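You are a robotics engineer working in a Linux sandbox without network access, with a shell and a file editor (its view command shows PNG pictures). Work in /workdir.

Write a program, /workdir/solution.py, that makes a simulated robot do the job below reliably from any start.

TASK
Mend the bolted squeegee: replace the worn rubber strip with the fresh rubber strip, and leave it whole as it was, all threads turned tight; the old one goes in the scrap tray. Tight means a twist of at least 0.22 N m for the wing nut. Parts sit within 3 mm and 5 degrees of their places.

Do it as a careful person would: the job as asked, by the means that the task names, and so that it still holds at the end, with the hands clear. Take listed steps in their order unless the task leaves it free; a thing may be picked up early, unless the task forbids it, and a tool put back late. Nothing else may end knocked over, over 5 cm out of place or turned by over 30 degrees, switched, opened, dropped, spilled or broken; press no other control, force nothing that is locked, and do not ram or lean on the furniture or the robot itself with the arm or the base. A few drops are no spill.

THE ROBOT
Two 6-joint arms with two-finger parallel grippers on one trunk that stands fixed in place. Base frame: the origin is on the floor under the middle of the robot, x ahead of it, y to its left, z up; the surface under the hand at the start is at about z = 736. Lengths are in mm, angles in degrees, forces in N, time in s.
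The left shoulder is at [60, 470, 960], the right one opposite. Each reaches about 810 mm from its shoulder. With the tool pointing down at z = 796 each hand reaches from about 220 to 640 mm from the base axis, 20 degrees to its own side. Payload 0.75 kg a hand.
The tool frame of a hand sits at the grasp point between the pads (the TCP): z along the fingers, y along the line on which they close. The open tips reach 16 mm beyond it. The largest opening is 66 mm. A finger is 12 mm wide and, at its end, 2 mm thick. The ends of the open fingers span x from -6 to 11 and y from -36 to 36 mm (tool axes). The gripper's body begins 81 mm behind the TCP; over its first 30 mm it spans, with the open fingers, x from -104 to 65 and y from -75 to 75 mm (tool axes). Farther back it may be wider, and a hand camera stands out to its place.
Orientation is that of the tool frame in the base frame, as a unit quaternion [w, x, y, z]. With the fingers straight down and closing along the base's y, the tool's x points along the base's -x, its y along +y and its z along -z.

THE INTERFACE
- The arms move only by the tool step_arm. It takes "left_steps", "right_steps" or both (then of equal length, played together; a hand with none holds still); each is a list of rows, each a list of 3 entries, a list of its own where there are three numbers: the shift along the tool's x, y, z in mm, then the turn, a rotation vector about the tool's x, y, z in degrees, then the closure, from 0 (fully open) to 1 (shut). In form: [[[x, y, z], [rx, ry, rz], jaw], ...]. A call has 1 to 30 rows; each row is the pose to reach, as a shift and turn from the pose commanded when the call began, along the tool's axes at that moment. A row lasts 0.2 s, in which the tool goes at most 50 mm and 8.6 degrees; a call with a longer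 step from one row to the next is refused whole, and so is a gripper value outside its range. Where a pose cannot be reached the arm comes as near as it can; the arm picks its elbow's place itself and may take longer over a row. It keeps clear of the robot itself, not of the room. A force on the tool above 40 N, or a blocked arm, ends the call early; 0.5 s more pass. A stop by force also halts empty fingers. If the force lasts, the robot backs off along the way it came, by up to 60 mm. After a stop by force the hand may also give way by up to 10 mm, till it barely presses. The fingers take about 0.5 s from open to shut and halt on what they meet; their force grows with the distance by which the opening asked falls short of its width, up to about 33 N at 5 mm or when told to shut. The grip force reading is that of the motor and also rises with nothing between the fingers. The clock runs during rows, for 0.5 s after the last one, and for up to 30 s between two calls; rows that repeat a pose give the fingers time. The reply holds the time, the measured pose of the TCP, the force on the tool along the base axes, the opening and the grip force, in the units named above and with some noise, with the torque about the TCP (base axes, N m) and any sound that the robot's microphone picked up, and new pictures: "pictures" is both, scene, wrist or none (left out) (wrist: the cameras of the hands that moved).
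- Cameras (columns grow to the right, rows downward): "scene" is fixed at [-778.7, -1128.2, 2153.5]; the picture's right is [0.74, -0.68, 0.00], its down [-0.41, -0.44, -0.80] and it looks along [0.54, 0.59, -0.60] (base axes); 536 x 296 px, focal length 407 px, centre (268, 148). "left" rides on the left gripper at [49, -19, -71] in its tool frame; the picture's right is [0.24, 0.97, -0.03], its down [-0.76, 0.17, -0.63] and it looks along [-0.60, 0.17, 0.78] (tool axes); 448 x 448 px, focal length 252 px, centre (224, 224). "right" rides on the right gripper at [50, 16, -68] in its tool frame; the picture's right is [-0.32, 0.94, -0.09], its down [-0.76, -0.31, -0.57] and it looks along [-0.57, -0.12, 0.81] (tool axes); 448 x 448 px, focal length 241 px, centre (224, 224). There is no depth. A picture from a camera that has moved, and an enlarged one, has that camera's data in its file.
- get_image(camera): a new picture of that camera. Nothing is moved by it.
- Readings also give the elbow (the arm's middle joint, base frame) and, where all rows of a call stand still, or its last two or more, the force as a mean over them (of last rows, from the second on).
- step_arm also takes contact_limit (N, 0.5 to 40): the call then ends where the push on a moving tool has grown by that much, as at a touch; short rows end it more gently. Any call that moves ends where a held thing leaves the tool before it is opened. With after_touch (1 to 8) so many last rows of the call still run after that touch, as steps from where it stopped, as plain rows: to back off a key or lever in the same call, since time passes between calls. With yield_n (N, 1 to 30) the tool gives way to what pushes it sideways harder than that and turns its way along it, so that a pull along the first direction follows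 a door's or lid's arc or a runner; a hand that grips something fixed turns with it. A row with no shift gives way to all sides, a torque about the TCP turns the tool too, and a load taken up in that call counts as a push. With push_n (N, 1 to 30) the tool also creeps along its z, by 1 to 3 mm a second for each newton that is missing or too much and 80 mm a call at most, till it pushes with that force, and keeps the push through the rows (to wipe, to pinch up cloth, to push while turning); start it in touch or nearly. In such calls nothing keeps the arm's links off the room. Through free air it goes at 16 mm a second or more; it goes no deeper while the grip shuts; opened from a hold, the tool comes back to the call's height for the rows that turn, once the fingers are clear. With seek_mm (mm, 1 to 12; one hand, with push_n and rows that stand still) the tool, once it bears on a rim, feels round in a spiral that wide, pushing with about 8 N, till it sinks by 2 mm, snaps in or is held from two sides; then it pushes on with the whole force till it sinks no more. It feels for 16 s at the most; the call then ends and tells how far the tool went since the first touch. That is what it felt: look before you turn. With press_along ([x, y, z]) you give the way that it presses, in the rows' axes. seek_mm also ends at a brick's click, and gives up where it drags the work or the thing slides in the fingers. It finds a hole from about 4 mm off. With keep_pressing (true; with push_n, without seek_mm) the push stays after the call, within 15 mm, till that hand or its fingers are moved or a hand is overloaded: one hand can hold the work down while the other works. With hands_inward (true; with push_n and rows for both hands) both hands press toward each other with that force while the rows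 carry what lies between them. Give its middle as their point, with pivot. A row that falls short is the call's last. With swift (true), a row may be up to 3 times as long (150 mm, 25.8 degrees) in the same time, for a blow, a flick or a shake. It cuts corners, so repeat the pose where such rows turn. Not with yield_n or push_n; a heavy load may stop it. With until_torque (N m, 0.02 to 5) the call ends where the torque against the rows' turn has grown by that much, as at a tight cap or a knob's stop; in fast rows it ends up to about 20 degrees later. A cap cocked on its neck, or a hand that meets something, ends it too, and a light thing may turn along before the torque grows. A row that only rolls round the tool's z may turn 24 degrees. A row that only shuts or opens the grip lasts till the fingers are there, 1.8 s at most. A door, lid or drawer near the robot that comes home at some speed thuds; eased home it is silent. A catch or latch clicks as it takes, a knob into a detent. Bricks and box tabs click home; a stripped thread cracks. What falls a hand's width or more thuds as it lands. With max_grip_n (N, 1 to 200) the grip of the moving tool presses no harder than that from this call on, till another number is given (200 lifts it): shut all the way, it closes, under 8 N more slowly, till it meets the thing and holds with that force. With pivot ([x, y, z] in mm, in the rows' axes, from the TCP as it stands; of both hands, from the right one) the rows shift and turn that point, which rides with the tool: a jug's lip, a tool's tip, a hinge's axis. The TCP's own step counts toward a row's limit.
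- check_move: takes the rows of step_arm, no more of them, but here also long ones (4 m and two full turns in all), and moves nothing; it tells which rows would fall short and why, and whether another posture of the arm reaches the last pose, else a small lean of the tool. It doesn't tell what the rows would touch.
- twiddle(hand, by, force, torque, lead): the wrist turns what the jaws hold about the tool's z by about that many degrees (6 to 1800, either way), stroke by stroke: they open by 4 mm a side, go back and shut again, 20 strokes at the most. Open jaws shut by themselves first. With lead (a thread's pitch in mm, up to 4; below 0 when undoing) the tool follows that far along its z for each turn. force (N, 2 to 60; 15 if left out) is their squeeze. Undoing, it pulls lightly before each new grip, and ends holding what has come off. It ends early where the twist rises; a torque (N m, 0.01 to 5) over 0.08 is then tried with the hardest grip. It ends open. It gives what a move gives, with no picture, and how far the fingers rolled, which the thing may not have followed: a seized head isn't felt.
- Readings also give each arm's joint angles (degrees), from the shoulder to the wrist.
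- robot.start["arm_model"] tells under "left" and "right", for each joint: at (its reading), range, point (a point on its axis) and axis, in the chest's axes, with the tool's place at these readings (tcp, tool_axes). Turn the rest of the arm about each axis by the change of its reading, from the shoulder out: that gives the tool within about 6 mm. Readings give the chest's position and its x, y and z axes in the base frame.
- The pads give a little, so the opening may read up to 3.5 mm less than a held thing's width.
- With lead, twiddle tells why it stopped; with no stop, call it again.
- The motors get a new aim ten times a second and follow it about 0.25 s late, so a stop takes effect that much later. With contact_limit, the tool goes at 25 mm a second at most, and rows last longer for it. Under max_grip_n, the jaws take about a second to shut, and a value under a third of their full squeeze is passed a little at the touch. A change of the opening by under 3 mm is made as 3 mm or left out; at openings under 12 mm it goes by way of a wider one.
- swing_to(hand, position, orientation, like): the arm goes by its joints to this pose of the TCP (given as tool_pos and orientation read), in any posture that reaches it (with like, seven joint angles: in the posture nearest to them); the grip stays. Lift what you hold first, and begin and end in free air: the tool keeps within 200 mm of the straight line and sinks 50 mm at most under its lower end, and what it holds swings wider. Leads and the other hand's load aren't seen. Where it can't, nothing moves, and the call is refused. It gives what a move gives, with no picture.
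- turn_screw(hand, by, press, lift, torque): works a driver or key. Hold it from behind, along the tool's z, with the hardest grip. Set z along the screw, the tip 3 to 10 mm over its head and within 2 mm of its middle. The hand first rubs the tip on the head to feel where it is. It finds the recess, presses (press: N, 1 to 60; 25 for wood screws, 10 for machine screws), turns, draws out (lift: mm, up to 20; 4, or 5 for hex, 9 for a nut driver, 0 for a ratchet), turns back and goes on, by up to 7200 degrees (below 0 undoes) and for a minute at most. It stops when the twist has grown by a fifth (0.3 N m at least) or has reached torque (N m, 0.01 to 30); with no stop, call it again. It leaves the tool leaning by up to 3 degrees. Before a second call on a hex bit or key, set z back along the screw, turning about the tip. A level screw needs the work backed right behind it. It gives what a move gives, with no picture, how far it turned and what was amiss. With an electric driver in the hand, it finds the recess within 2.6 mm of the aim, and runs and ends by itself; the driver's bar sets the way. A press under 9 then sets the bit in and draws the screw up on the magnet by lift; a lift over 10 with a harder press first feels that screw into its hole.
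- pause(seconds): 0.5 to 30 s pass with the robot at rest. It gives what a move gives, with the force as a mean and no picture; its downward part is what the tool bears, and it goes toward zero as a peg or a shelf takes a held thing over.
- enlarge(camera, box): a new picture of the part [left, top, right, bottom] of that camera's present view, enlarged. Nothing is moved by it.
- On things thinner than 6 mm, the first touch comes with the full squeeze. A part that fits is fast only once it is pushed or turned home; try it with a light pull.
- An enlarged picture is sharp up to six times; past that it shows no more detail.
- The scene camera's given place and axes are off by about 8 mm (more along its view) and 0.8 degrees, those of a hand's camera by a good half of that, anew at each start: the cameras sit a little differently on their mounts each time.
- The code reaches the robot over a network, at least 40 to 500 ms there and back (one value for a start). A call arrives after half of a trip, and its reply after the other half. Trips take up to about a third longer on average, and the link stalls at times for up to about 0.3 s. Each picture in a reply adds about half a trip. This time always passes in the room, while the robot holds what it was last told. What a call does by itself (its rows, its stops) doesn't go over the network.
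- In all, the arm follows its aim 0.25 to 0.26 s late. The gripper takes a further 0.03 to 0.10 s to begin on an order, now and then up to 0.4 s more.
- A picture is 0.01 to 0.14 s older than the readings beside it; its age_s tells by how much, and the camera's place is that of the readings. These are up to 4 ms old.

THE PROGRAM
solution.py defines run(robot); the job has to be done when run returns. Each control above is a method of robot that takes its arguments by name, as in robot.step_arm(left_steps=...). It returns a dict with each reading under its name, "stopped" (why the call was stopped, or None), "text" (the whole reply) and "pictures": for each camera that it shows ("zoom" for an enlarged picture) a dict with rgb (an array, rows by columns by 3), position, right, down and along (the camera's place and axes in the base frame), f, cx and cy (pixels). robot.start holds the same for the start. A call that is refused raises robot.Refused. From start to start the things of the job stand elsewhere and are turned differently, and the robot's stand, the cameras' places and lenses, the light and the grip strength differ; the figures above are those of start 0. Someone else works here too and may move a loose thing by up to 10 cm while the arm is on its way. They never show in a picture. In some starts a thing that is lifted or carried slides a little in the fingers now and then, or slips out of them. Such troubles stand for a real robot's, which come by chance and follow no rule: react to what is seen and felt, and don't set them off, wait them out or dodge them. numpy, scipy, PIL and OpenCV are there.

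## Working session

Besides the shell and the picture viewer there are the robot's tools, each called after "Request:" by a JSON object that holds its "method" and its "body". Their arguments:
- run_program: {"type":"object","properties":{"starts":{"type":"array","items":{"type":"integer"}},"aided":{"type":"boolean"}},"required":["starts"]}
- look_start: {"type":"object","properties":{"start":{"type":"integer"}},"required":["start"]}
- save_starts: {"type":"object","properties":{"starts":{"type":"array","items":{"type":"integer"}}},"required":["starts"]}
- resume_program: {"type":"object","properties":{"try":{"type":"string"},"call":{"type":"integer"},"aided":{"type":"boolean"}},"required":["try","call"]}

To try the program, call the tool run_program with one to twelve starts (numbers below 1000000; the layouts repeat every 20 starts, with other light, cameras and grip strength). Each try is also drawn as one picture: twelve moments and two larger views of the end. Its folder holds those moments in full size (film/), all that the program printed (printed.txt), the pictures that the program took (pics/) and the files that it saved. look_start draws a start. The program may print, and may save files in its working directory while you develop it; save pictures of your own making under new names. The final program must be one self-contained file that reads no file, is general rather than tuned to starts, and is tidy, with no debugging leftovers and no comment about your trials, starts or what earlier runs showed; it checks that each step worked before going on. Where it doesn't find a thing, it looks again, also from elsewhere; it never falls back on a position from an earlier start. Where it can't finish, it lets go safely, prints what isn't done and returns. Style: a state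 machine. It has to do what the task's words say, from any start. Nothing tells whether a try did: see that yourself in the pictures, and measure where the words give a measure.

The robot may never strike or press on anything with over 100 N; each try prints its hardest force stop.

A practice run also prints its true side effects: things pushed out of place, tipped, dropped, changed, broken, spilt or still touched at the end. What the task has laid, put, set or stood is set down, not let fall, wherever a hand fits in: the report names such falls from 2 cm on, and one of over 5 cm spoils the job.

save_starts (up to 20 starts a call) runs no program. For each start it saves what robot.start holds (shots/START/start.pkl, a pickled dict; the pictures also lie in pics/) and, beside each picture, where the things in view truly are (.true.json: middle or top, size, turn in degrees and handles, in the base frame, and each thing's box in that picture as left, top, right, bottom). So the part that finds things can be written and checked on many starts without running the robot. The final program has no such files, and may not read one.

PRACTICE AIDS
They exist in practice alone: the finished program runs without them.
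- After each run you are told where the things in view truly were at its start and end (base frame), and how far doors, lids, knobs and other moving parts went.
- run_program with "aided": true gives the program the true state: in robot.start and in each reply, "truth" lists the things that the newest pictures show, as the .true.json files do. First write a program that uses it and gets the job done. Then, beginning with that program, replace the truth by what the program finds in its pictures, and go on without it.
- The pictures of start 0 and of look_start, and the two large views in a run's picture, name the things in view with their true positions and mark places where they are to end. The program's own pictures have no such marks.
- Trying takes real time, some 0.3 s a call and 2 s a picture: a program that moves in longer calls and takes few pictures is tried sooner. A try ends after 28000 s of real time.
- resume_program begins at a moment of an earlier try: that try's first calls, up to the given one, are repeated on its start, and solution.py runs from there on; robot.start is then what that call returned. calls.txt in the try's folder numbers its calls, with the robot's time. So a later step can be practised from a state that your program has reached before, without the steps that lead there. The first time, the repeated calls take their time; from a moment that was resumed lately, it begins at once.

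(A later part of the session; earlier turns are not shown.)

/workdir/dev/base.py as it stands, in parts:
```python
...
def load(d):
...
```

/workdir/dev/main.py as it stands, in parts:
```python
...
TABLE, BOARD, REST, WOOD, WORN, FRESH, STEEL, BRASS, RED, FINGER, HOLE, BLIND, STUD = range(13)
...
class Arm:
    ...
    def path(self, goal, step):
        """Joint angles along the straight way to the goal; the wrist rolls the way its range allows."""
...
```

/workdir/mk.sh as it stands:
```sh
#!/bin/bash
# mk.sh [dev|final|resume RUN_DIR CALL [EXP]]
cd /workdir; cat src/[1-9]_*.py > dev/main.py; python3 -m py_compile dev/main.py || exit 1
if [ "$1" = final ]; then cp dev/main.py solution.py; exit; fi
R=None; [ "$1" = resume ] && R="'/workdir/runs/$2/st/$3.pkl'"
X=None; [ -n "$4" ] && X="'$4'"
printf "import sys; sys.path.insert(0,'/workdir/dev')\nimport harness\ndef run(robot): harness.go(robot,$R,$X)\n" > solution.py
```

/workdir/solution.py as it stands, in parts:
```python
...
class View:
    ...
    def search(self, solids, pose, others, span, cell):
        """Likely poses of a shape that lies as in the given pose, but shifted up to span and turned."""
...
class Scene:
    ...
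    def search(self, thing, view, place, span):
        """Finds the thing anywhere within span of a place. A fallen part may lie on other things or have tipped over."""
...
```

Request:
{"method": "run_program", "body": {"starts": [240,241,244,246,249,250,251,252,253,256,258,259]}}

```text
start 240: the program ran to its end; ended at 1758 s after 1229 calls; force stops 0; side effects: none; picture: runs/063_start240/film.png
truly, at the start (base frame, mm): bolted squeegee middle [403.0, 166.0, 756.0], turned -98.0 degrees; fresh rubber strip middle [338.0, 451.0, 758.0], turned -96.0 degrees; clamp bar middle [373.0, 170.0, 761.0], turned -97.0 degrees; wing nut middle [382.0, 241.0, 776.0], turned -98.0 degrees; wing nut middle [373.0, 170.0, 777.0], turned -23.0 degrees; wing nut middle [364.0, 100.0, 777.0], turned -13.0 degrees; worn rubber strip middle [361.0, 172.0, 753.0], turned -97.0 degrees; scrap top [362.0, -98.0, 740.0], turned -108.0 degrees; scrap tray middle [362.0, -98.0, 750.0], turned -108.0 degrees; squeegee parts board middle [445.0, 440.0, 746.0], turned -96.0 degrees; leaflet middle [701.0, 69.0, 869.0], turned -96.0 degrees
truly, at the end (base frame, mm): bolted squeegee middle [402.0, 167.0, 756.0], turned -99.0 degrees; fresh rubber strip middle [359.0, 173.0, 753.0], turned -98.0 degrees; clamp bar middle [371.0, 172.0, 761.0], turned -99.0 degrees; wing nut middle [382.0, 242.0, 776.0], turned 102.0 degrees; wing nut middle [372.0, 172.0, 776.0], turned -72.0 degrees; wing nut middle [361.0, 101.0, 776.0], turned -72.0 degrees; worn rubber strip middle [358.0, -102.0, 744.0], turned 73.0 degrees; scrap top [360.0, -97.0, 740.0], turned -108.0 degrees; squeegee parts board middle [445.0, 440.0, 746.0], turned -96.0 degrees; scrap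 tray middle [360.0, -97.0, 750.0], turned -108.0 degrees
Done: the fresh strip is clamped, the wing nuts are tight and the worn strip is in the scrap tray.

start 241: the program ran to its end; ended at 2173 s after 1406 calls; force stops 0; side effects: none; picture: runs/063_start241/film.png
truly, at the start (base frame, mm): bolted squeegee middle [430.0, 34.0, 751.0], turned -126.0 degrees; fresh rubber strip middle [395.0, 336.0, 753.0], turned -94.0 degrees; clamp bar middle [405.0, 53.0, 756.0], turned -126.0 degrees; wing nut middle [448.0, 112.0, 772.0], turned 67.0 degrees; wing nut middle [405.0, 53.0, 772.0], turned -126.0 degrees; wing nut middle [361.0, -7.0, 772.0], turned -7.0 degrees; worn rubber strip middle [394.0, 60.0, 747.0], turned -126.0 degrees; scrap top [469.0, -267.0, 734.0], turned -84.0 degrees; squeegee parts board middle [505.0, 328.0, 741.0], turned -94.0 degrees; scrap tray middle [469.0, -267.0, 745.0], turned -84.0 degrees
truly, at the end (base frame, mm): bolted squeegee middle [410.0, 48.0, 751.0], turned -126.0 degrees; fresh rubber strip middle [374.0, 75.0, 747.0], turned -126.0 degrees; clamp bar middle [385.0, 66.0, 756.0], turned -126.0 degrees; wing nut middle [428.0, 126.0, 771.0], turned 21.0 degrees; wing nut middle [384.0, 67.0, 771.0], turned 75.0 degrees; wing nut middle [341.0, 7.0, 771.0], turned 83.0 degrees; worn rubber strip middle [465.0, -269.0, 739.0], turned 95.0 degrees; scrap tray middle [468.0, -267.0, 745.0], turned -84.0 degrees; squeegee parts board middle [505.0, 328.0, 741.0], turned -94.0 degrees
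Setback in fit_on: the wing nut binds on the studs
Setback in pick_tipped: the fingers shut on 0 mm, not on 36 mm
Setback in pick: the wing nut is not where it was
Setback in fit_on: the wing nut does not go onto the studs
Done: the fresh strip is clamped, the wing nuts are tight and the worn strip is in the scrap tray.

start 244: the program ran to its end; ended at 2232 s after 1264 calls; force stops 0; side effects: none; picture: runs/063_start244/film.png
truly, at the start (base frame, mm): bolted squeegee middle [380.0, 146.0, 760.0], turned -84.0 degrees; fresh rubber strip middle [417.0, 387.0, 762.0], turned -93.0 degrees; clamp bar middle [352.0, 143.0, 764.0], turned -84.0 degrees; wing nut middle [345.0, 209.0, 778.0], turned -84.0 degrees; wing nut middle [352.0, 143.0, 778.0], turned 74.0 degrees; wing nut middle [359.0, 77.0, 778.0], turned -84.0 degrees; worn rubber strip middle [341.0, 142.0, 756.0], turned -84.0 degrees; scrap top [459.0, -194.0, 744.0], turned -106.0 degrees; scrap tray middle [459.0, -194.0, 755.0], turned -106.0 degrees; squeegee parts board middle [516.0, 381.0, 750.0], turned -93.0 degrees
truly, at the end (base frame, mm): bolted squeegee middle [379.0, 145.0, 760.0], turned -87.0 degrees; fresh rubber strip middle [340.0, 143.0, 756.0], turned -87.0 degrees; clamp bar middle [351.0, 144.0, 764.0], turned -86.0 degrees; wing nut middle [347.0, 209.0, 778.0], turned -46.0 degrees; wing nut middle [351.0, 143.0, 778.0], turned -73.0 degrees; wing nut middle [355.0, 77.0, 778.0], turned -35.0 degrees; worn rubber strip middle [459.0, -196.0, 749.0], turned 75.0 degrees; scrap top [464.0, -195.0, 744.0], turned -105.0 degrees; squeegee parts board middle [516.0, 381.0, 750.0], turned -93.0 degrees; scrap tray middle [464.0, -195.0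, 755.0], turned -105.0 degrees
Setback in tighten: the wing nut is not yet tight
Done: the fresh strip is clamped, the wing nuts are tight and the worn strip is in the scrap tray.

start 246: the program ran to its end; ended at 2244 s after 1352 calls; force stops 0; side effects: none; picture: runs/063_start246/film.png
truly, at the start (base frame, mm): bolted squeegee middle [411.0, 94.0, 750.0], turned -143.0 degrees; fresh rubber strip middle [405.0, 332.0, 752.0], turned -93.0 degrees; clamp bar middle [394.0, 116.0, 755.0], turned -143.0 degrees; wing nut middle [446.0, 155.0, 770.0], turned 104.0 degrees; wing nut middle [394.0, 116.0, 769.0], turned -64.0 degrees; wing nut middle [342.0, 77.0, 768.0], turned -143.0 degrees; worn rubber strip middle [387.0, 125.0, 747.0], turned -143.0 degrees; scrap top [443.0, -277.0, 735.0], turned -105.0 degrees; squeegee parts board middle [502.0, 327.0, 741.0], turned -93.0 degrees; scrap tray middle [443.0, -277.0, 746.0], turned -105.0 degrees; leaflet middle [767.0, 33.0, 864.0], turned -93.0 degrees
truly, at the end (base frame, mm): bolted squeegee middle [406.0, 110.0, 750.0], turned -142.0 degrees; fresh rubber strip middle [381.0, 141.0, 747.0], turned -142.0 degrees; clamp bar middle [388.0, 132.0, 755.0], turned -141.0 degrees; wing nut middle [439.0, 173.0, 768.0], turned 127.0 degrees; wing nut middle [389.0, 132.0, 768.0], turned 134.0 degrees; wing nut middle [338.0, 92.0, 768.0], turned 133.0 degrees; worn rubber strip middle [439.0, -281.0, 739.0], turned 75.0 degrees; scrap top [442.0, -275.0, 735.0], turned -105.0 degrees; scrap tray middle [442.0, -275.0, 746.0], turned -105.0 degrees; squeegee parts board middle [502.0, 327.0, 741.0], turned -93.0 degrees
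Setback in survey_tray: the views of the right camera do not agree
Setback in fit_on: the squeegee is not where it was
Setback in screw_on: the wing nut is not where it was
Setback in screw_on: the wing nut is not where it was
Setback in screw_on: the wing nut is not where it was
Setback in screw_on: the wing nut is not where it was
Setback in screw_on: the wing nut is not where it was
Setback in screw_on: the wing nut is not where it was
Setback in screw_on: the wing nut is not where it was
Setback in screw_on: the wing nut is not where it was
Setback in screw_on: the wing nut is not where it was
Done: the fresh strip is clamped, the wing nuts are tight and the worn strip is in the scrap tray.

start 249: the program ran to its end; ended at 1849 s after 1237 calls; force stops 0; side effects: none; picture: runs/063_start249/film.png
truly, at the start (base frame, mm): bolted squeegee middle [362.0, 126.0, 760.0], turned -86.0 degrees; fresh rubber strip middle [278.0, 435.0, 762.0], turned -84.0 degrees; clamp bar middle [333.0, 124.0, 765.0], turned -86.0 degrees; wing nut middle [328.0, 193.0, 779.0], turned -86.0 degrees; wing nut middle [333.0, 124.0, 782.0], turned -27.0 degrees; wing nut middle [337.0, 55.0, 781.0], turned -28.0 degrees; worn rubber strip middle [321.0, 123.0, 757.0], turned -86.0 degrees; scrap top [464.0, -153.0, 744.0], turned -80.0 degrees; scrap tray middle [464.0, -153.0, 754.0], turned -80.0 degrees; squeegee parts board middle [381.0, 446.0, 750.0], turned -84.0 degrees; leaflet middle [691.0, 219.0, 873.0], turned -85.0 degrees
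truly, at the end (base frame, mm): bolted squeegee middle [344.0, 122.0, 760.0], turned -81.0 degrees; fresh rubber strip middle [302.0, 115.0, 757.0], turned -80.0 degrees; clamp bar middle [314.0, 117.0, 765.0], turned -80.0 degrees; wing nut middle [303.0, 185.0, 779.0], turned -10.0 degrees; wing nut middle [314.0, 117.0, 779.0], turned 140.0 degrees; wing nut middle [326.0, 48.0, 779.0], turned 162.0 degrees; worn rubber strip middle [460.0, -152.0, 749.0], turned 100.0 degrees; squeegee parts board middle [381.0, 446.0, 750.0], turned -84.0 degrees; scrap tray middle [464.0, -153.0, 754.0], turned -80.0 degrees
Setback in tighten: the wing nut is not yet tight
Done: the fresh strip is clamped, the wing nuts are tight and the worn strip is in the scrap tray.

start 250: the program ran to its end; ended at 2494 s after 1301 calls; force stops 0; side effects: none; picture: runs/063_start250/film.png
truly, at the start (base frame, mm): bolted squeegee middle [394.0, 103.0, 756.0], turned -117.0 degrees; fresh rubber strip middle [319.0, 376.0, 758.0], turned -83.0 degrees; clamp bar middle [366.0, 117.0, 761.0], turned -117.0 degrees; wing nut middle [399.0, 181.0, 778.0], turned 6.0 degrees; wing nut middle [366.0, 117.0, 776.0], turned -117.0 degrees; wing nut middle [333.0, 53.0, 776.0], turned -117.0 degrees; worn rubber strip middle [355.0, 123.0, 753.0], turned -117.0 degrees; scrap top [456.0, -145.0, 739.0], turned -58.0 degrees; squeegee parts board middle [426.0, 389.0, 746.0], turned -83.0 degrees; scrap tray middle [456.0, -145.0, 750.0], turned -58.0 degrees; leaflet middle [744.0, 180.0, 868.0], turned -85.0 degrees
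truly, at the end (base frame, mm): bolted squeegee middle [386.0, 107.0, 756.0], turned -120.0 degrees; fresh rubber strip middle [348.0, 129.0, 753.0], turned -119.0 degrees; clamp bar middle [359.0, 123.0, 761.0], turned -119.0 degrees; wing nut middle [395.0, 185.0, 776.0], turned -111.0 degrees; wing nut middle [359.0, 123.0, 776.0], turned -105.0 degrees; wing nut middle [324.0, 60.0, 776.0], turned -112.0 degrees; worn rubber strip middle [454.0, -147.0, 744.0], turned 122.0 degrees; scrap top [456.0, -145.0, 739.0], turned -58.0 degrees; squeegee parts board middle [426.0, 389.0, 746.0], turned -83.0 degrees; scrap tray middle [456.0, -145.0, 750.0], turned -58.0 degrees
Done: the fresh strip is clamped, the wing nuts are tight and the worn strip is in the scrap tray.

start 251: the program ran to its end; ended at 2225 s after 1276 calls; force stops 0; side effects: none; picture: runs/063_start251/film.png
truly, at the start (base frame, mm): bolted squeegee middle [408.0, 100.0, 765.0], turned -69.0 degrees; fresh rubber strip middle [421.0, 407.0, 767.0], turned -92.0 degrees; clamp bar middle [381.0, 90.0, 770.0], turned -69.0 degrees; wing nut middle [357.0, 151.0, 783.0], turned -69.0 degrees; wing nut middle [381.0, 90.0, 784.0], turned -157.0 degrees; wing nut middle [405.0, 28.0, 783.0], turned -69.0 degrees; worn rubber strip middle [371.0, 85.0, 762.0], turned -69.0 degrees; scrap top [505.0, -180.0, 750.0], turned -86.0 degrees; scrap tray middle [505.0, -180.0, 761.0], turned -86.0 degrees; squeegee parts board middle [521.0, 403.0, 756.0], turned -92.0 degrees
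truly, at the end (base frame, mm): bolted squeegee middle [406.0, 105.0, 765.0], turned -71.0 degrees; fresh rubber strip middle [369.0, 93.0, 762.0], turned -71.0 degrees; clamp bar middle [379.0, 96.0, 770.0], turned -71.0 degrees; wing nut middle [358.0, 159.0, 783.0], turned -125.0 degrees; wing nut middle [379.0, 96.0, 783.0], turned -159.0 degrees; wing nut middle [401.0, 33.0, 783.0], turned -122.0 degrees; worn rubber strip middle [504.0, -184.0, 754.0], turned 94.0 degrees; scrap top [502.0, -180.0, 750.0], turned -86.0 degrees; squeegee parts board middle [521.0, 403.0, 756.0], turned -92.0 degrees; scrap tray middle [502.0, -180.0, 761.0], turned -86.0 degrees
Setback in fit_on: the wing nut does not go onto the studs
Done: the fresh strip is clamped, the wing nuts are tight and the worn strip is in the scrap tray.

start 252: the program ran to its end; ended at 2058 s after 1313 calls; force stops 0; side effects: none; picture: runs/063_start252/film.png
truly, at the start (base frame, mm): bolted squeegee middle [429.0, 164.0, 754.0], turned -89.0 degrees; fresh rubber strip middle [392.0, 488.0, 756.0], turned -92.0 degrees; clamp bar middle [398.0, 163.0, 760.0], turned -89.0 degrees; wing nut middle [397.0, 236.0, 777.0], turned -123.0 degrees; wing nut middle [398.0, 163.0, 776.0], turned 33.0 degrees; wing nut middle [399.0, 90.0, 775.0], turned -89.0 degrees; worn rubber strip middle [386.0, 163.0, 751.0], turned -89.0 degrees; scrap top [460.0, -130.0, 738.0], turned -99.0 degrees; squeegee parts board middle [501.0, 484.0, 744.0], turned -92.0 degrees; scrap tray middle [460.0, -130.0, 748.0], turned -99.0 degrees
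truly, at the end (base frame, mm): bolted squeegee middle [420.0, 170.0, 754.0], turned -91.0 degrees; fresh rubber strip middle [377.0, 171.0, 751.0], turned -91.0 degrees; clamp bar middle [388.0, 171.0, 760.0], turned -91.0 degrees; wing nut middle [390.0, 243.0, 775.0], turned 13.0 degrees; wing nut middle [389.0, 170.0, 775.0], turned 88.0 degrees; wing nut middle [388.0, 97.0, 775.0], turned -10.0 degrees; worn rubber strip middle [457.0, -132.0, 742.0], turned 81.0 degrees; scrap top [462.0, -129.0, 738.0], turned -99.0 degrees; squeegee parts board middle [501.0, 484.0, 744.0], turned -92.0 degrees; scrap tray middle [462.0, -129.0, 748.0], turned -99.0 degrees
Setback in slide_home: the squeegee is not where it was
Setback in fit_on: the wing nut does not go onto the studs
Done: the fresh strip is clamped, the wing nuts are tight and the worn strip is in the scrap tray.

start 253: the program ran to its end; ended at 1636 s after 1119 calls; force stops 0; side effects: none; picture: runs/063_start253/film.png
truly, at the start (base frame, mm): bolted squeegee middle [456.0, 86.0, 760.0], turned -68.0 degrees; fresh rubber strip middle [415.0, 407.0, 762.0], turned -86.0 degrees; clamp bar middle [427.0, 74.0, 765.0], turned -68.0 degrees; wing nut middle [400.0, 142.0, 781.0], turned -72.0 degrees; wing nut middle [427.0, 74.0, 781.0], turned 22.0 degrees; wing nut middle [454.0, 7.0, 781.0], turned -145.0 degrees; worn rubber strip middle [415.0, 70.0, 757.0], turned -68.0 degrees; scrap top [528.0, -178.0, 743.0], turned -95.0 degrees; scrap tray middle [528.0, -178.0, 754.0], turned -95.0 degrees; squeegee parts board middle [524.0, 413.0, 750.0], turned -86.0 degrees
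truly, at the end (base frame, mm): bolted squeegee middle [404.0, 133.0, 760.0], turned -80.0 degrees; fresh rubber strip middle [361.0, 125.0, 756.0], turned -79.0 degrees; clamp bar middle [373.0, 127.0, 765.0], turned -80.0 degrees; wing nut middle [360.0, 199.0, 780.0], turned -28.0 degrees; wing nut middle [373.0, 127.0, 780.0], turned -20.0 degrees; wing nut middle [386.0, 56.0, 780.0], turned 156.0 degrees; worn rubber strip middle [523.0, -178.0, 748.0], turned 83.0 degrees; scrap top [526.0, -178.0, 743.0], turned -96.0 degrees; squeegee parts board middle [524.0, 413.0, 750.0], turned -86.0 degrees; scrap tray middle [526.0, -178.0, 754.0], turned -96.0 degrees
Done: the fresh strip is clamped, the wing nuts are tight and the worn strip is in the scrap tray.

start 256: the program ran to its end; ended at 1859 s after 1231 calls; force stops 0; side effects: none; picture: runs/063_start256/film.png
truly, at the start (base frame, mm): bolted squeegee middle [346.0, 265.0, 767.0], turned -66.0 degrees; fresh rubber strip middle [322.0, 541.0, 770.0], turned -85.0 degrees; clamp bar middle [317.0, 252.0, 773.0], turned -65.0 degrees; wing nut middle [286.0, 320.0, 788.0], turned -66.0 degrees; wing nut middle [317.0, 252.0, 789.0], turned -109.0 degrees; wing nut middle [348.0, 183.0, 789.0], turned 130.0 degrees; worn rubber strip middle [305.0, 246.0, 764.0], turned -65.0 degrees; scrap top [445.0, -63.0, 750.0], turned -68.0 degrees; scrap tray middle [445.0, -63.0, 760.0], turned -68.0 degrees; squeegee parts board middle [434.0, 551.0, 757.0], turned -85.0 degrees
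truly, at the end (base frame, mm): bolted squeegee middle [334.0, 268.0, 767.0], turned -66.0 degrees; fresh rubber strip middle [292.0, 250.0, 764.0], turned -66.0 degrees; clamp bar middle [304.0, 255.0, 773.0], turned -66.0 degrees; wing nut middle [274.0, 323.0, 788.0], turned -146.0 degrees; wing nut middle [304.0, 255.0, 788.0], turned -144.0 degrees; wing nut middle [335.0, 186.0, 788.0], turned -144.0 degrees; worn rubber strip middle [444.0, -67.0, 755.0], turned 112.0 degrees; scrap top [442.0, -65.0, 750.0], turned -68.0 degrees; squeegee parts board middle [434.0, 551.0, 757.0], turned -85.0 degrees
Done: the fresh strip is clamped, the wing nuts are tight and the worn strip is in the scrap tray.

start 258: the program ran to its end; ended at 1984 s after 1484 calls; force stops 19, the hardest at 50 N; side effects: none; picture: runs/063_start258/film.png
truly, at the start (base frame, mm): bolted squeegee middle [442.0, 110.0, 764.0], turned -115.0 degrees; fresh rubber strip middle [384.0, 415.0, 766.0], turned -88.0 degrees; clamp bar middle [414.0, 123.0, 769.0], turned -115.0 degrees; wing nut middle [444.0, 186.0, 783.0], turned -115.0 degrees; wing nut middle [414.0, 123.0, 783.0], turned -115.0 degrees; wing nut middle [384.0, 59.0, 784.0], turned 108.0 degrees; worn rubber strip middle [403.0, 128.0, 760.0], turned -115.0 degrees; scrap top [469.0, -168.0, 748.0], turned -94.0 degrees; squeegee parts board middle [490.0, 419.0, 754.0], turned -88.0 degrees; scrap tray middle [469.0, -168.0, 759.0], turned -94.0 degrees
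truly, at the end (base frame, mm): bolted squeegee middle [382.0, 128.0, 764.0], turned -88.0 degrees; fresh rubber strip middle [339.0, 127.0, 760.0], turned -89.0 degrees; clamp bar middle [352.0, 128.0, 769.0], turned -89.0 degrees; wing nut middle [377.0, 210.0, 765.0], turned 176.0 degrees; wing nut middle [563.0, 343.0, 765.0], turned 92.0 degrees; worn rubber strip middle [466.0, -170.0, 752.0], turned 86.0 degrees; squeegee parts board middle [489.0, 421.0, 754.0], turned -88.0 degrees; scrap tray middle [471.0, -169.0, 759.0], turned -94.0 degrees
ings are from after the stop); the commanded pose is now the measured one
Setback in pick_tipped: stopped in row 5 (left hand): the force on the tool passed its limit at 40 N (the readings are from after the stop); the commanded pose is now the measured one
Setback in pick_tipped: stopped in row 2 (left hand): the force on the tool passed its limit at 43 N (the readings are from after the stop); the commanded pose is now the measured one
Setback in pick_tipped: stopped in row 2 (left hand): the force on the tool passed its limit at 45 N (the readings are from after the stop); the commanded pose is now the measured one
Setback in pick_tipped: stopped in row 5 (left hand): the force on the tool passed its limit at 40 N (the readings are from after the stop); the commanded pose is now the measured one
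Setback in pick_tipped: stopped in row 2 (left hand): the force on the tool passed its limit at 40 N (the readings are from after the stop); the commanded pose is now the measured one
Setback in pick_tipped: stopped in row 5 (left hand): the force on the tool passed its limit at 40 N (the readings are from after the stop); the commanded pose is now the measured one
Setback in pick_tipped: stopped in row 5 (left hand): the force on the tool passed its limit at 40 N (the readings are from after the stop); the commanded pose is now the measured one
Setback in pick_tipped: stopped in row 2 (left hand): the force on the tool passed its limit at 41 N (the readings are from after the stop); the commanded pose is now the measured one
Setback in pick_tipped: stopped in row 2 (left hand): the force on the tool passed its limit at 40 N (the readings are from after the stop); the commanded pose is now the measured one
Setback in pick_tipped: stopped in row 2 (left hand): the force on the tool passed its limit at 40 N (the readings are from after the stop); the commanded pose is now the measured one
Setback in pick_tipped: stopped in row 2 (left hand): the force on the tool passed its limit at 45 N (the readings are from after the stop); the commanded pose is now the measured one
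Setback in pick_tipped: the fingers shut on 0 mm, not on 34 mm
Setback in pick_tipped: the wing nut is not where it was
Setback in pick_tipped: stopped in row 2 (left hand): the force on the tool passed its limit at 48 N (the readings are from after the stop); the commanded pose is now the measured one
Not done: the wing nut is not fast in its place.
Not done: the wing nut is not fast in its place.

start 259: the program ran to its end; ended at 2052 s after 1305 calls; force stops 0; side effects: none; picture: runs/063_start259/film.png
truly, at the start (base frame, mm): bolted squeegee middle [400.0, 274.0, 762.0], turned -117.0 degrees; fresh rubber strip middle [345.0, 548.0, 764.0], turned -99.0 degrees; clamp bar middle [371.0, 288.0, 767.0], turned -117.0 degrees; wing nut middle [405.0, 355.0, 784.0], turned 30.0 degrees; wing nut middle [371.0, 288.0, 783.0], turned -117.0 degrees; wing nut middle [338.0, 222.0, 783.0], turned -117.0 degrees; worn rubber strip middle [360.0, 294.0, 758.0], turned -117.0 degrees; scrap top [463.0, -79.0, 745.0], turned -108.0 degrees; scrap tray middle [463.0, -79.0, 755.0], turned -108.0 degrees; squeegee parts board middle [456.0, 531.0, 751.0], turned -99.0 degrees
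truly, at the end (base frame, mm): bolted squeegee middle [402.0, 277.0, 762.0], turned -117.0 degrees; fresh rubber strip middle [362.0, 297.0, 758.0], turned -117.0 degrees; clamp bar middle [374.0, 291.0, 767.0], turned -117.0 degrees; wing nut middle [407.0, 358.0, 783.0], turned 155.0 degrees; wing nut middle [373.0, 292.0, 783.0], turned -148.0 degrees; wing nut middle [339.0, 225.0, 783.0], turned 42.0 degrees; worn rubber strip middle [465.0, -81.0, 749.0], turned -109.0 degrees; squeegee parts board middle [456.0, 531.0, 751.0], turned -99.0 degrees
Setback in fit_on: the wing nut does not go onto the studs
Done: the fresh strip is clamped, the wing nuts are tight and the worn strip is in the scrap tray.
```

```bash
cd /workdir && cmp solution.py dev/final_063.py && cut -c1-110 runs/063_start258/printed.txt | uniq -c | head -40; cat dev/pm.py; ls runs/063_start258 runs/063_start258/pics | head -20; grep -n "force\|limit" runs/063_start258/calls.txt | head -5 | cut -c1-200; sed -n 1000,1010p runs/063_start258/calls.txt | cut -c1-200
```

```text
      1 Setback in pick: the wing nut is not where it was
      1 Setback in screw_on: the wing nut is not where it was
      1 Setback in pick_tipped: the wing nut is not where it was
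      1 Setback in pick_tipped: stopped in row 2 (left hand): the force on the tool passed its limit at 40 N (the read
      1 Setback in pick_tipped: the fingers shut on 0 mm, not on 34 mm
      1 Setback in pick_tipped: the wing nut is not where it was
      1 Setback in pick_tipped: the fingers shut on 0 mm, not on 34 mm
      1 Setback in pick_tipped: the wing nut is not where it was
      1 Setback in pick_tipped: the fingers shut on 0 mm, not on 34 mm
      1 Setback in pick_tipped: the wing nut is not where it was
      1 Setback in pick_tipped: stopped in row 2 (left hand): the force on the tool passed its limit at 40 N (the read
      1 Setback in pick_tipped: stopped in row 2 (left hand): the force on the tool passed its limit at 44 N (the read
      1 Setback in pick_tipped: stopped in row 2 (left hand): the force on the tool passed its limit at 50 N (the read
      1 Setback in pick_tipped: stopped in row 2 (left hand): the force on the tool passed its limit at 43 N (the read
      1 Setback in pick_tipped: stopped in row 2 (left hand): the force on the tool passed its limit at 40 N (the read
      2 Setback in pick_tipped: stopped in row 5 (left hand): the force on the tool passed its limit at 40 N (the read
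      1 Setback in pick_tipped: stopped in row 2 (left hand): the force on the tool passed its limit at 43 N (the read
      1 Setback in pick_tipped: stopped in row 2 (left hand): the force on the tool passed its limit at 45 N (the read
      1 Setback in pick_tipped: stopped in row 5 (left hand): the force on the tool passed its limit at 40 N (the read
      1 Setback in pick_tipped: stopped in row 2 (left hand): the force on the tool passed its limit at 40 N (the read
      2 Setback in pick_tipped: stopped in row 5 (left hand): the force on the tool passed its limit at 40 N (the read
      1 Setback in pick_tipped: stopped in row 2 (left hand): the force on the tool passed its limit at 41 N (the read
      2 Setback in pick_tipped: stopped in row 2 (left hand): the force on the tool passed its limit at 40 N (the read
      1 Setback in pick_tipped: stopped in row 2 (left hand): the force on the tool passed its limit at 45 N (the read
      1 Setback in pick_tipped: the fingers shut on 0 mm, not on 34 mm
      1 Setback in pick_tipped: the wing nut is not where it was
      1 Setback in pick_tipped: stopped in row 2 (left hand): the force on the tool passed its limit at 48 N (the read
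      2 Not done: the wing nut is not fast in its place.
import sys,cv2,glob; sys.path.insert(0,'/workdir/dev')
from show import mont
d=sys.argv[1];ids=sys.argv[4].split(',')
fs=[glob.glob(f'/workdir/runs/{d}/pics/{int(i):03d}_*.png') for i in ids]
mont([cv2.imread(f[0])[...,::-1] for f in fs if f],int(sys.argv[2]),int(sys.argv[3]),[i for i,f in zip(ids,fs) if f])
runs/063_start258:
calls.txt
film
film.png
pics
printed.txt
solution.py

runs/063_start258/pics:
000_left.json
000_left.png
000_right.json
000_right.png
000_scene.json
000_scene.png
006_left.json
006_left.png
008_left.json
008_left.png
009_zoom.json
1000 1426.8 s get_image
1001 1429.7 s step_arm
1002 1429.8 s get_image
1003 1432.4 s step_arm
1004 1432.5 s get_image
1005 1436.5 s step_arm
1006 1436.6 s get_image
1007 1439.2 s step_arm
1008 1439.3 s get_image
1009 1445.0 s step_arm
1010 1445.1 s get_image
```

View /workdir/runs/063_start258/film.png

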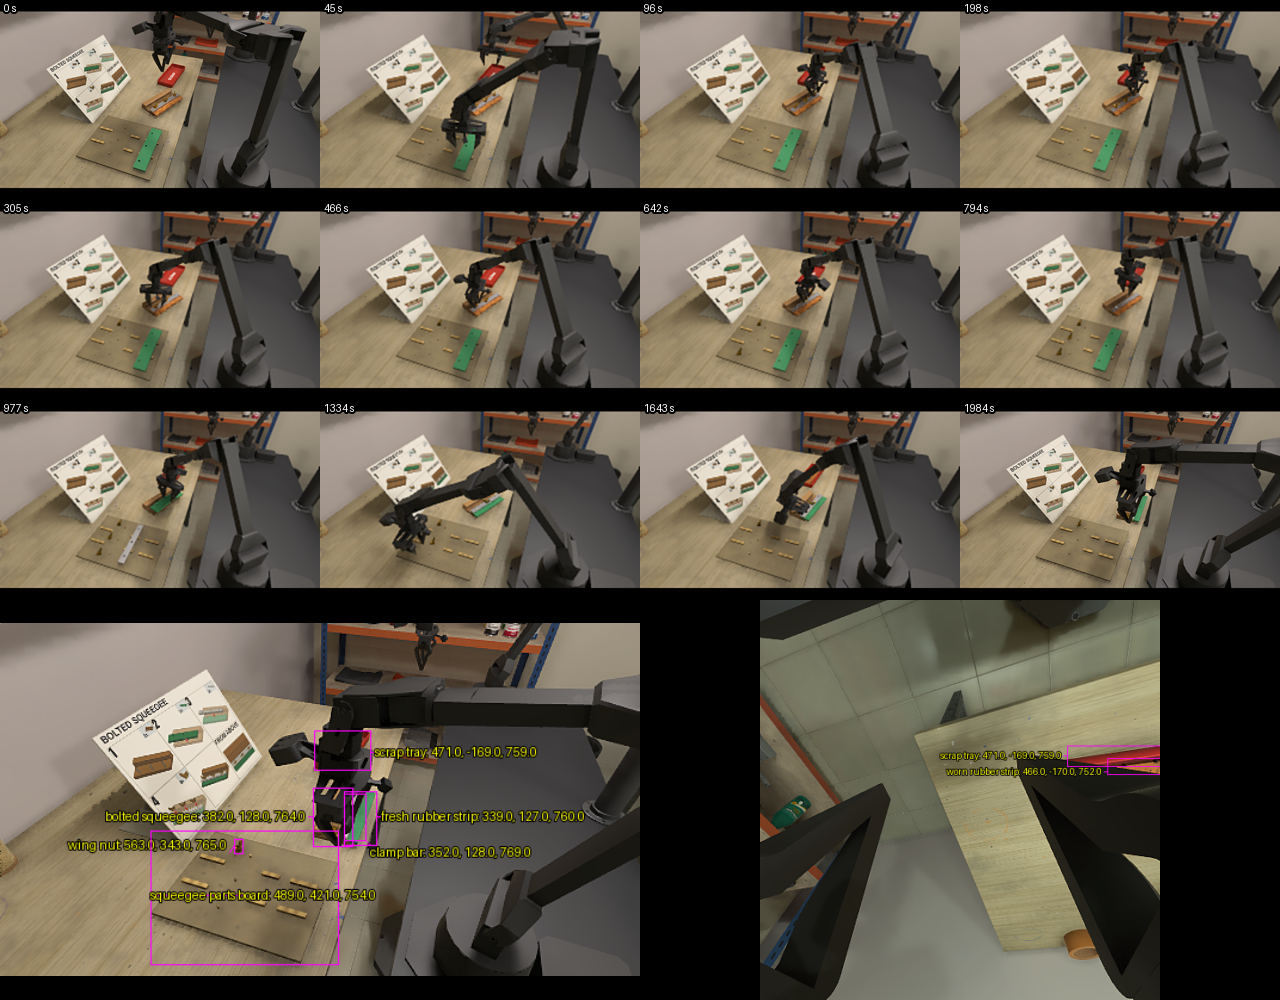

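```bash
cd /workdir && awk '{print $1,$2,$4}' runs/063_start258/calls.txt | sed -n '925,1075p' | awk '{s=s" "$1":"substr($3,1,2)} END{print s}'; ls runs/063_start258/pics | grep png | sed 's/_.*//' | sort -n | awk '$1>925 && $1<1100' | tr '\n' ' '
```

```text
 925:en 926:sw 927:st 928:st 929:sw 930:st 931:st 932:st 933:ge 934:st 935:ge 936:st 937:ge 938:st 939:st 940:ge 941:st 942:ge 943:st 944:st 945:ge 946:st 947:st 948:st 949:st 950:st 951:st 952:st 953:ge 954:st 955:st 956:st 957:ge 958:ge 959:en 960:st 961:st 962:st 963:st 964:st 965:st 966:st 967:st 968:st 969:ge 970:st 971:st 972:st 973:ge 974:st 975:st 976:st 977:st 978:st 979:st 980:st 981:st 982:st 983:st 984:ge 985:st 986:st 987:st 988:st 989:st 990:st 991:ge 992:en 993:sw 994:st 995:st 996:sw 997:st 998:st 999:st 1000:ge 1001:st 1002:ge 1003:st 1004:ge 1005:st 1006:ge 1007:st 1008:ge 1009:st 1010:ge 1011:ge 1012:st 1013:st 1014:ge 1015:st 1016:st 1017:ge 1018:en 1019:sw 1020:st 1021:st 1022:sw 1023:st 1024:st 1025:st 1026:ge 1027:st 1028:ge 1029:st 1030:ge 1031:ge 1032:st 1033:st 1034:ge 1035:st 1036:st 1037:ge 1038:st 1039:st 1040:st 1041:st 1042:st 1043:st 1044:sw 1045:sw 1046:st 1047:st 1048:sw 1049:st 1050:st 1051:st 1052:ge 1053:st 1054:st 1055:ge 1056:st 1057:st 1058:st 1059:st 1060:st 1061:st 1062:st 1063:st 1064:st 1065:st 1066:st 1067:st 1068:sw 1069:st 1070:st 1071:sw 1072:st 1073:st 1074:st 1075:ge
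931 939 946 954 962 964 967 983 987 988 997 999 1001 1004 1006 1009 1017 1021 1022 1023 1033 1037 1048 1056 1057 1065 1067 1069 1071 1073 1075 1076 1079 1082 1083 1091 1093 1095 1096 1099 
```

```bash
cd /workdir && cmp solution.py dev/final_063.py && python3 - <<'E'
import os,re
d='/workdir/runs/063_start258'
calls=[int(l.split()[0]) for l in open(d+'/calls.txt') if re.search('get_image|enlarge',l)]
pics=sorted({int(f.split('_')[0]) for f in os.listdir(d+'/pics')}-{0})
print(len(calls),len(pics))
print([(c,p) for c,p in zip(calls,pics) if 930<c<1110])
E
```

```text
266 266
[(933, 997), (935, 999), (937, 1001), (940, 1004), (942, 1006), (945, 1009), (953, 1017), (957, 1021), (958, 1022), (959, 1023), (969, 1033), (973, 1037), (984, 1048), (991, 1056), (992, 1057), (1000, 1065), (1002, 1067), (1004, 1069), (1006, 1071), (1008, 1073), (1010, 1075), (1011, 1076), (1014, 1079), (1017, 1082), (1018, 1083), (1026, 1091), (1028, 1093), (1030, 1095), (1031, 1096), (1034, 1099), (1037, 1102), (1052, 1118), (1055, 1121), (1075, 1141), (1076, 1142), (1084, 1150), (1086, 1152), (1088, 1154), (1089, 1155), (1092, 1158), (1095, 1161)]
```

```bash
cd /workdir && python3 dev/pm.py 063_start258 4 340 1021,1023,1033,1037,1048,1056,1075,1079,1082,1099,1102,1121
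```

```text
(no output)
```

View /workdir/pics/m.png

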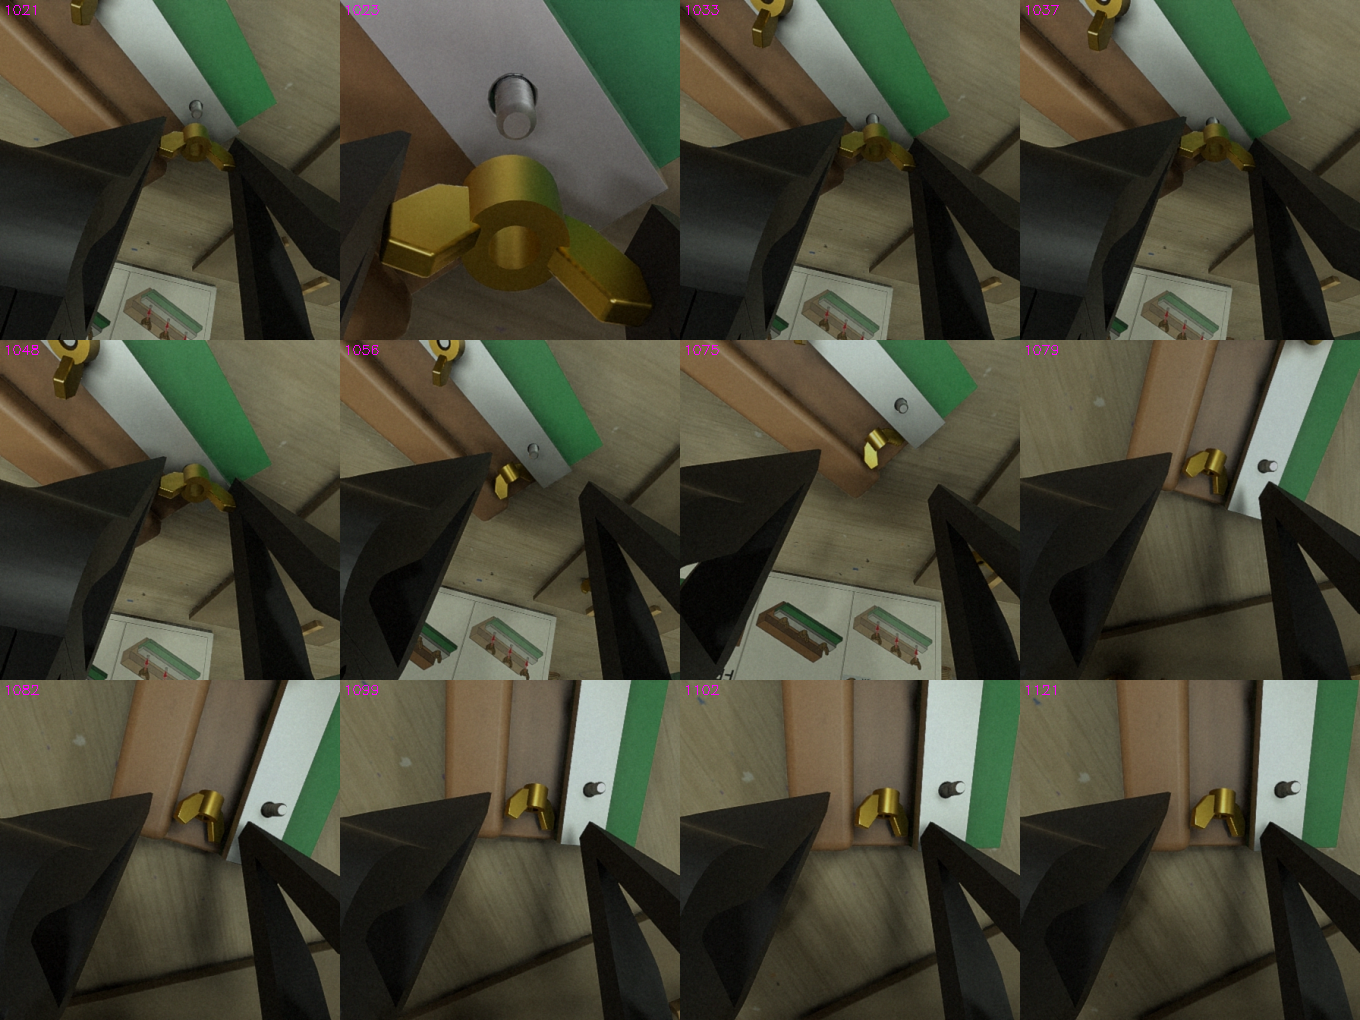

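```bash
cd /workdir && python3 - <<'E'
import os,re
d='/workdir/runs/063_start246'
L=[l.split() for l in open(d+'/calls.txt')]
calls=[(int(l[0]),l[3]) for l in L if re.search('get_image|enlarge',l[3])]
pics=sorted({int(f.split('_')[0]) for f in os.listdir(d+'/pics')}-{0})
print([(c,p) for (c,k),p in zip(calls,pics) if k.startswith('enl') and c>50])
E
echo "['nutstop']" > dev/inject; ./mk.sh dev
```

```text
[(688, 747), (699, 758), (731, 791), (747, 808), (763, 824), (816, 878), (832, 895), (848, 911), (889, 953), (905, 970), (921, 986), (1009, 1076), (1191, 1261)]
```

Request:
{"method": "run_program", "body": {"starts": [258], "aided": true}}

```text
start 258: the program ran to its end; ended at 58 s after 44 calls; force stops 0; side effects: none; picture: runs/064_start258/film.png
truly, at the start (base frame, mm): bolted squeegee middle [442.0, 110.0, 764.0], turned -115.0 degrees; fresh rubber strip middle [384.0, 415.0, 766.0], turned -88.0 degrees; clamp bar middle [414.0, 123.0, 769.0], turned -115.0 degrees; wing nut middle [444.0, 186.0, 783.0], turned -115.0 degrees; wing nut middle [414.0, 123.0, 783.0], turned -115.0 degrees; wing nut middle [384.0, 59.0, 784.0], turned 108.0 degrees; worn rubber strip middle [403.0, 128.0, 760.0], turned -115.0 degrees; scrap top [469.0, -168.0, 748.0], turned -94.0 degrees; squeegee parts board middle [490.0, 419.0, 754.0], turned -88.0 degrees; scrap tray middle [469.0, -168.0, 759.0], turned -94.0 degrees
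truly, at the end (base frame, mm): bolted squeegee middle [442.0, 110.0, 764.0], turned -115.0 degrees; fresh rubber strip middle [384.0, 415.0, 766.0], turned -88.0 degrees; clamp bar middle [414.0, 123.0, 769.0], turned -115.0 degrees; wing nut middle [444.0, 186.0, 783.0], turned -115.0 degrees; wing nut middle [414.0, 123.0, 783.0], turned -115.0 degrees; wing nut middle [384.0, 59.0, 784.0], turned 108.0 degrees; worn rubber strip middle [403.0, 128.0, 760.0], turned -115.0 degrees; scrap top [469.0, -168.0, 748.0], turned -94.0 degrees; squeegee parts board middle [490.0, 419.0, 754.0], turned -88.0 degrees; scrap tray middle [469.0, -168.0, 759.0], turned -94.0 degrees
SystemError: stop
```

```bash
cd /workdir && cp dev/final_063.py solution.py
```

```text
(no output)
```

```bash
cd /workdir && python3 dev/pm.py 063_start246 4 340 746,747,790,791,807,808,823,824,877,894,952,985
```

```text
(no output)
```

View /workdir/pics/m.png

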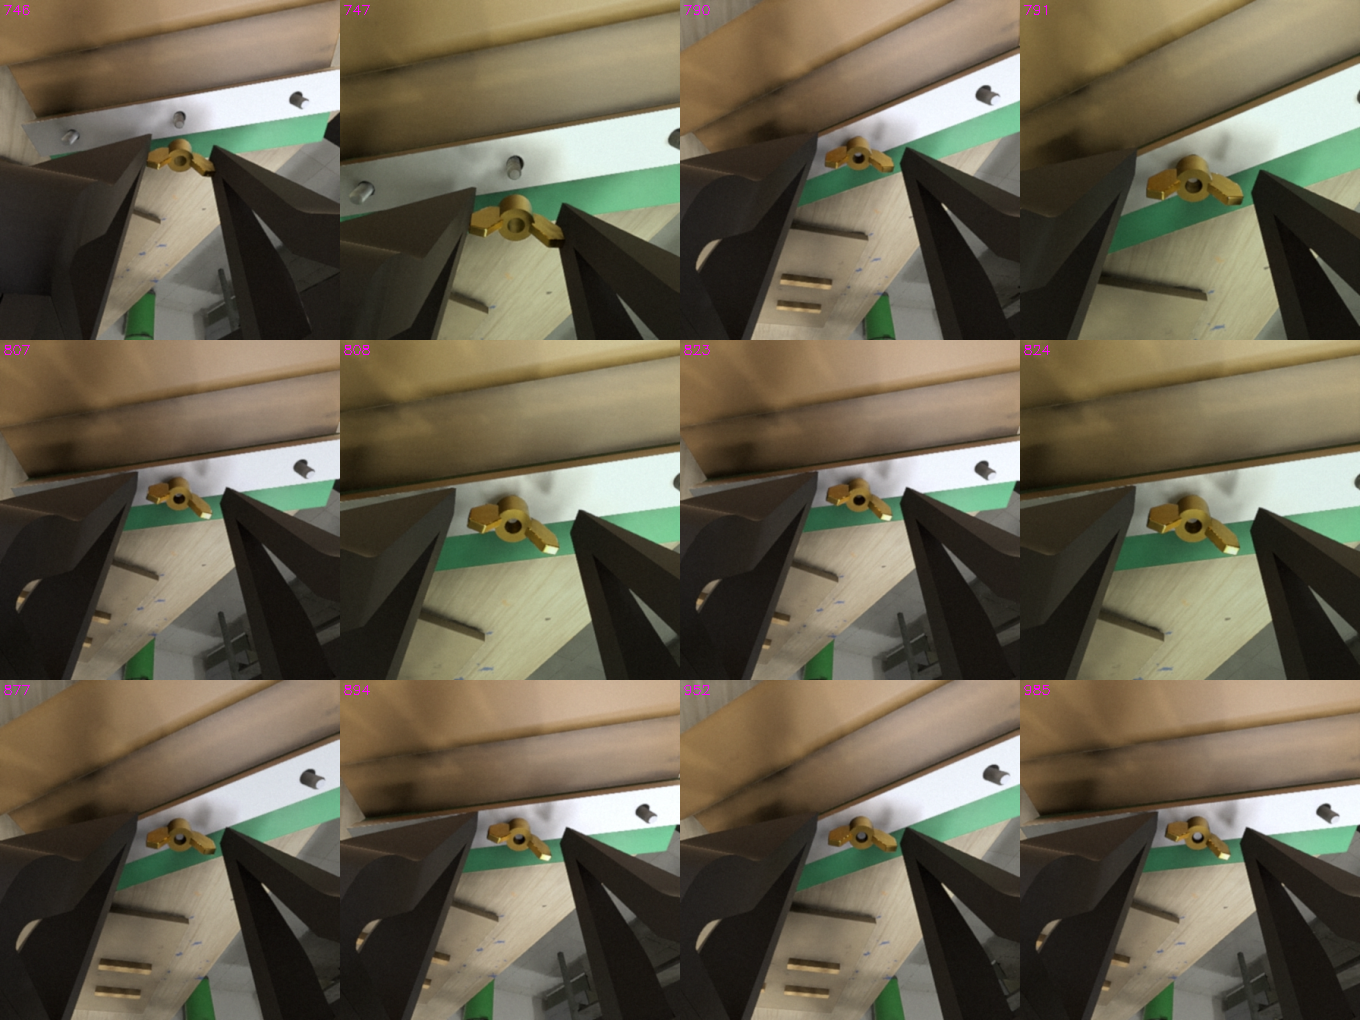

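```bash
cd /workdir && cat runs/063_start246/pics/807_left.json; cat > dev/r246.py <<'E'
import sys,json,cv2,numpy as np,collections
sys.path.insert(0,'/workdir/dev')
import main as M; from main import *
from harness import overlay
from show import mont
N='TABLE BOARD REST WOOD WORN FRESH STEEL BRASS RED FINGER HOLE BLIND STUD'.split()
def view(i,d='063_start246',gap=44):
    p=json.load(open(f'/workdir/runs/{d}/pics/{i:03d}_left.json'));p['rgb']=cv2.imread(f'/workdir/runs/{d}/pics/{i:03d}_left.png')[...,::-1]
    p0=json.load(open(f'/workdir/runs/{d}/pics/000_left.json'))
    return p,p0
if __name__=='__main__':
    print(view(807)[1])
E
python3 dev/r246.py; ls shots | tr '\n' ' '
```

```text
{"position": [414.3, 73.6, 856.8], "right": [-0.9204, -0.391, -0.0063], "down": [-0.3377, 0.7866, 0.5169], "along": [-0.197, 0.4778, -0.8561], "f": 252.3, "cx": 224.0, "cy": 224.0, "age_s": 0.041}{'position': [362.1, 211.5, 1077.7], 'right': [-0.1828, 0.983, 0.0171], 'down': [0.8323, 0.1455, 0.5348], 'along': [0.5232, 0.1119, -0.8448], 'f': 252.3, 'cx': 224.0, 'cy': 224.0, 'age_s': 0.037}
0 1 10 11 12 13 14 15 16 17 18 19 2 3 4 5 6 7 8 9 
```

Request:
{"method": "save_starts", "body": {"starts": [246]}}

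```text
shots/246: start.pkl, pics/000_scene.true.json, pics/000_right.true.json, pics/000_left.true.json
```

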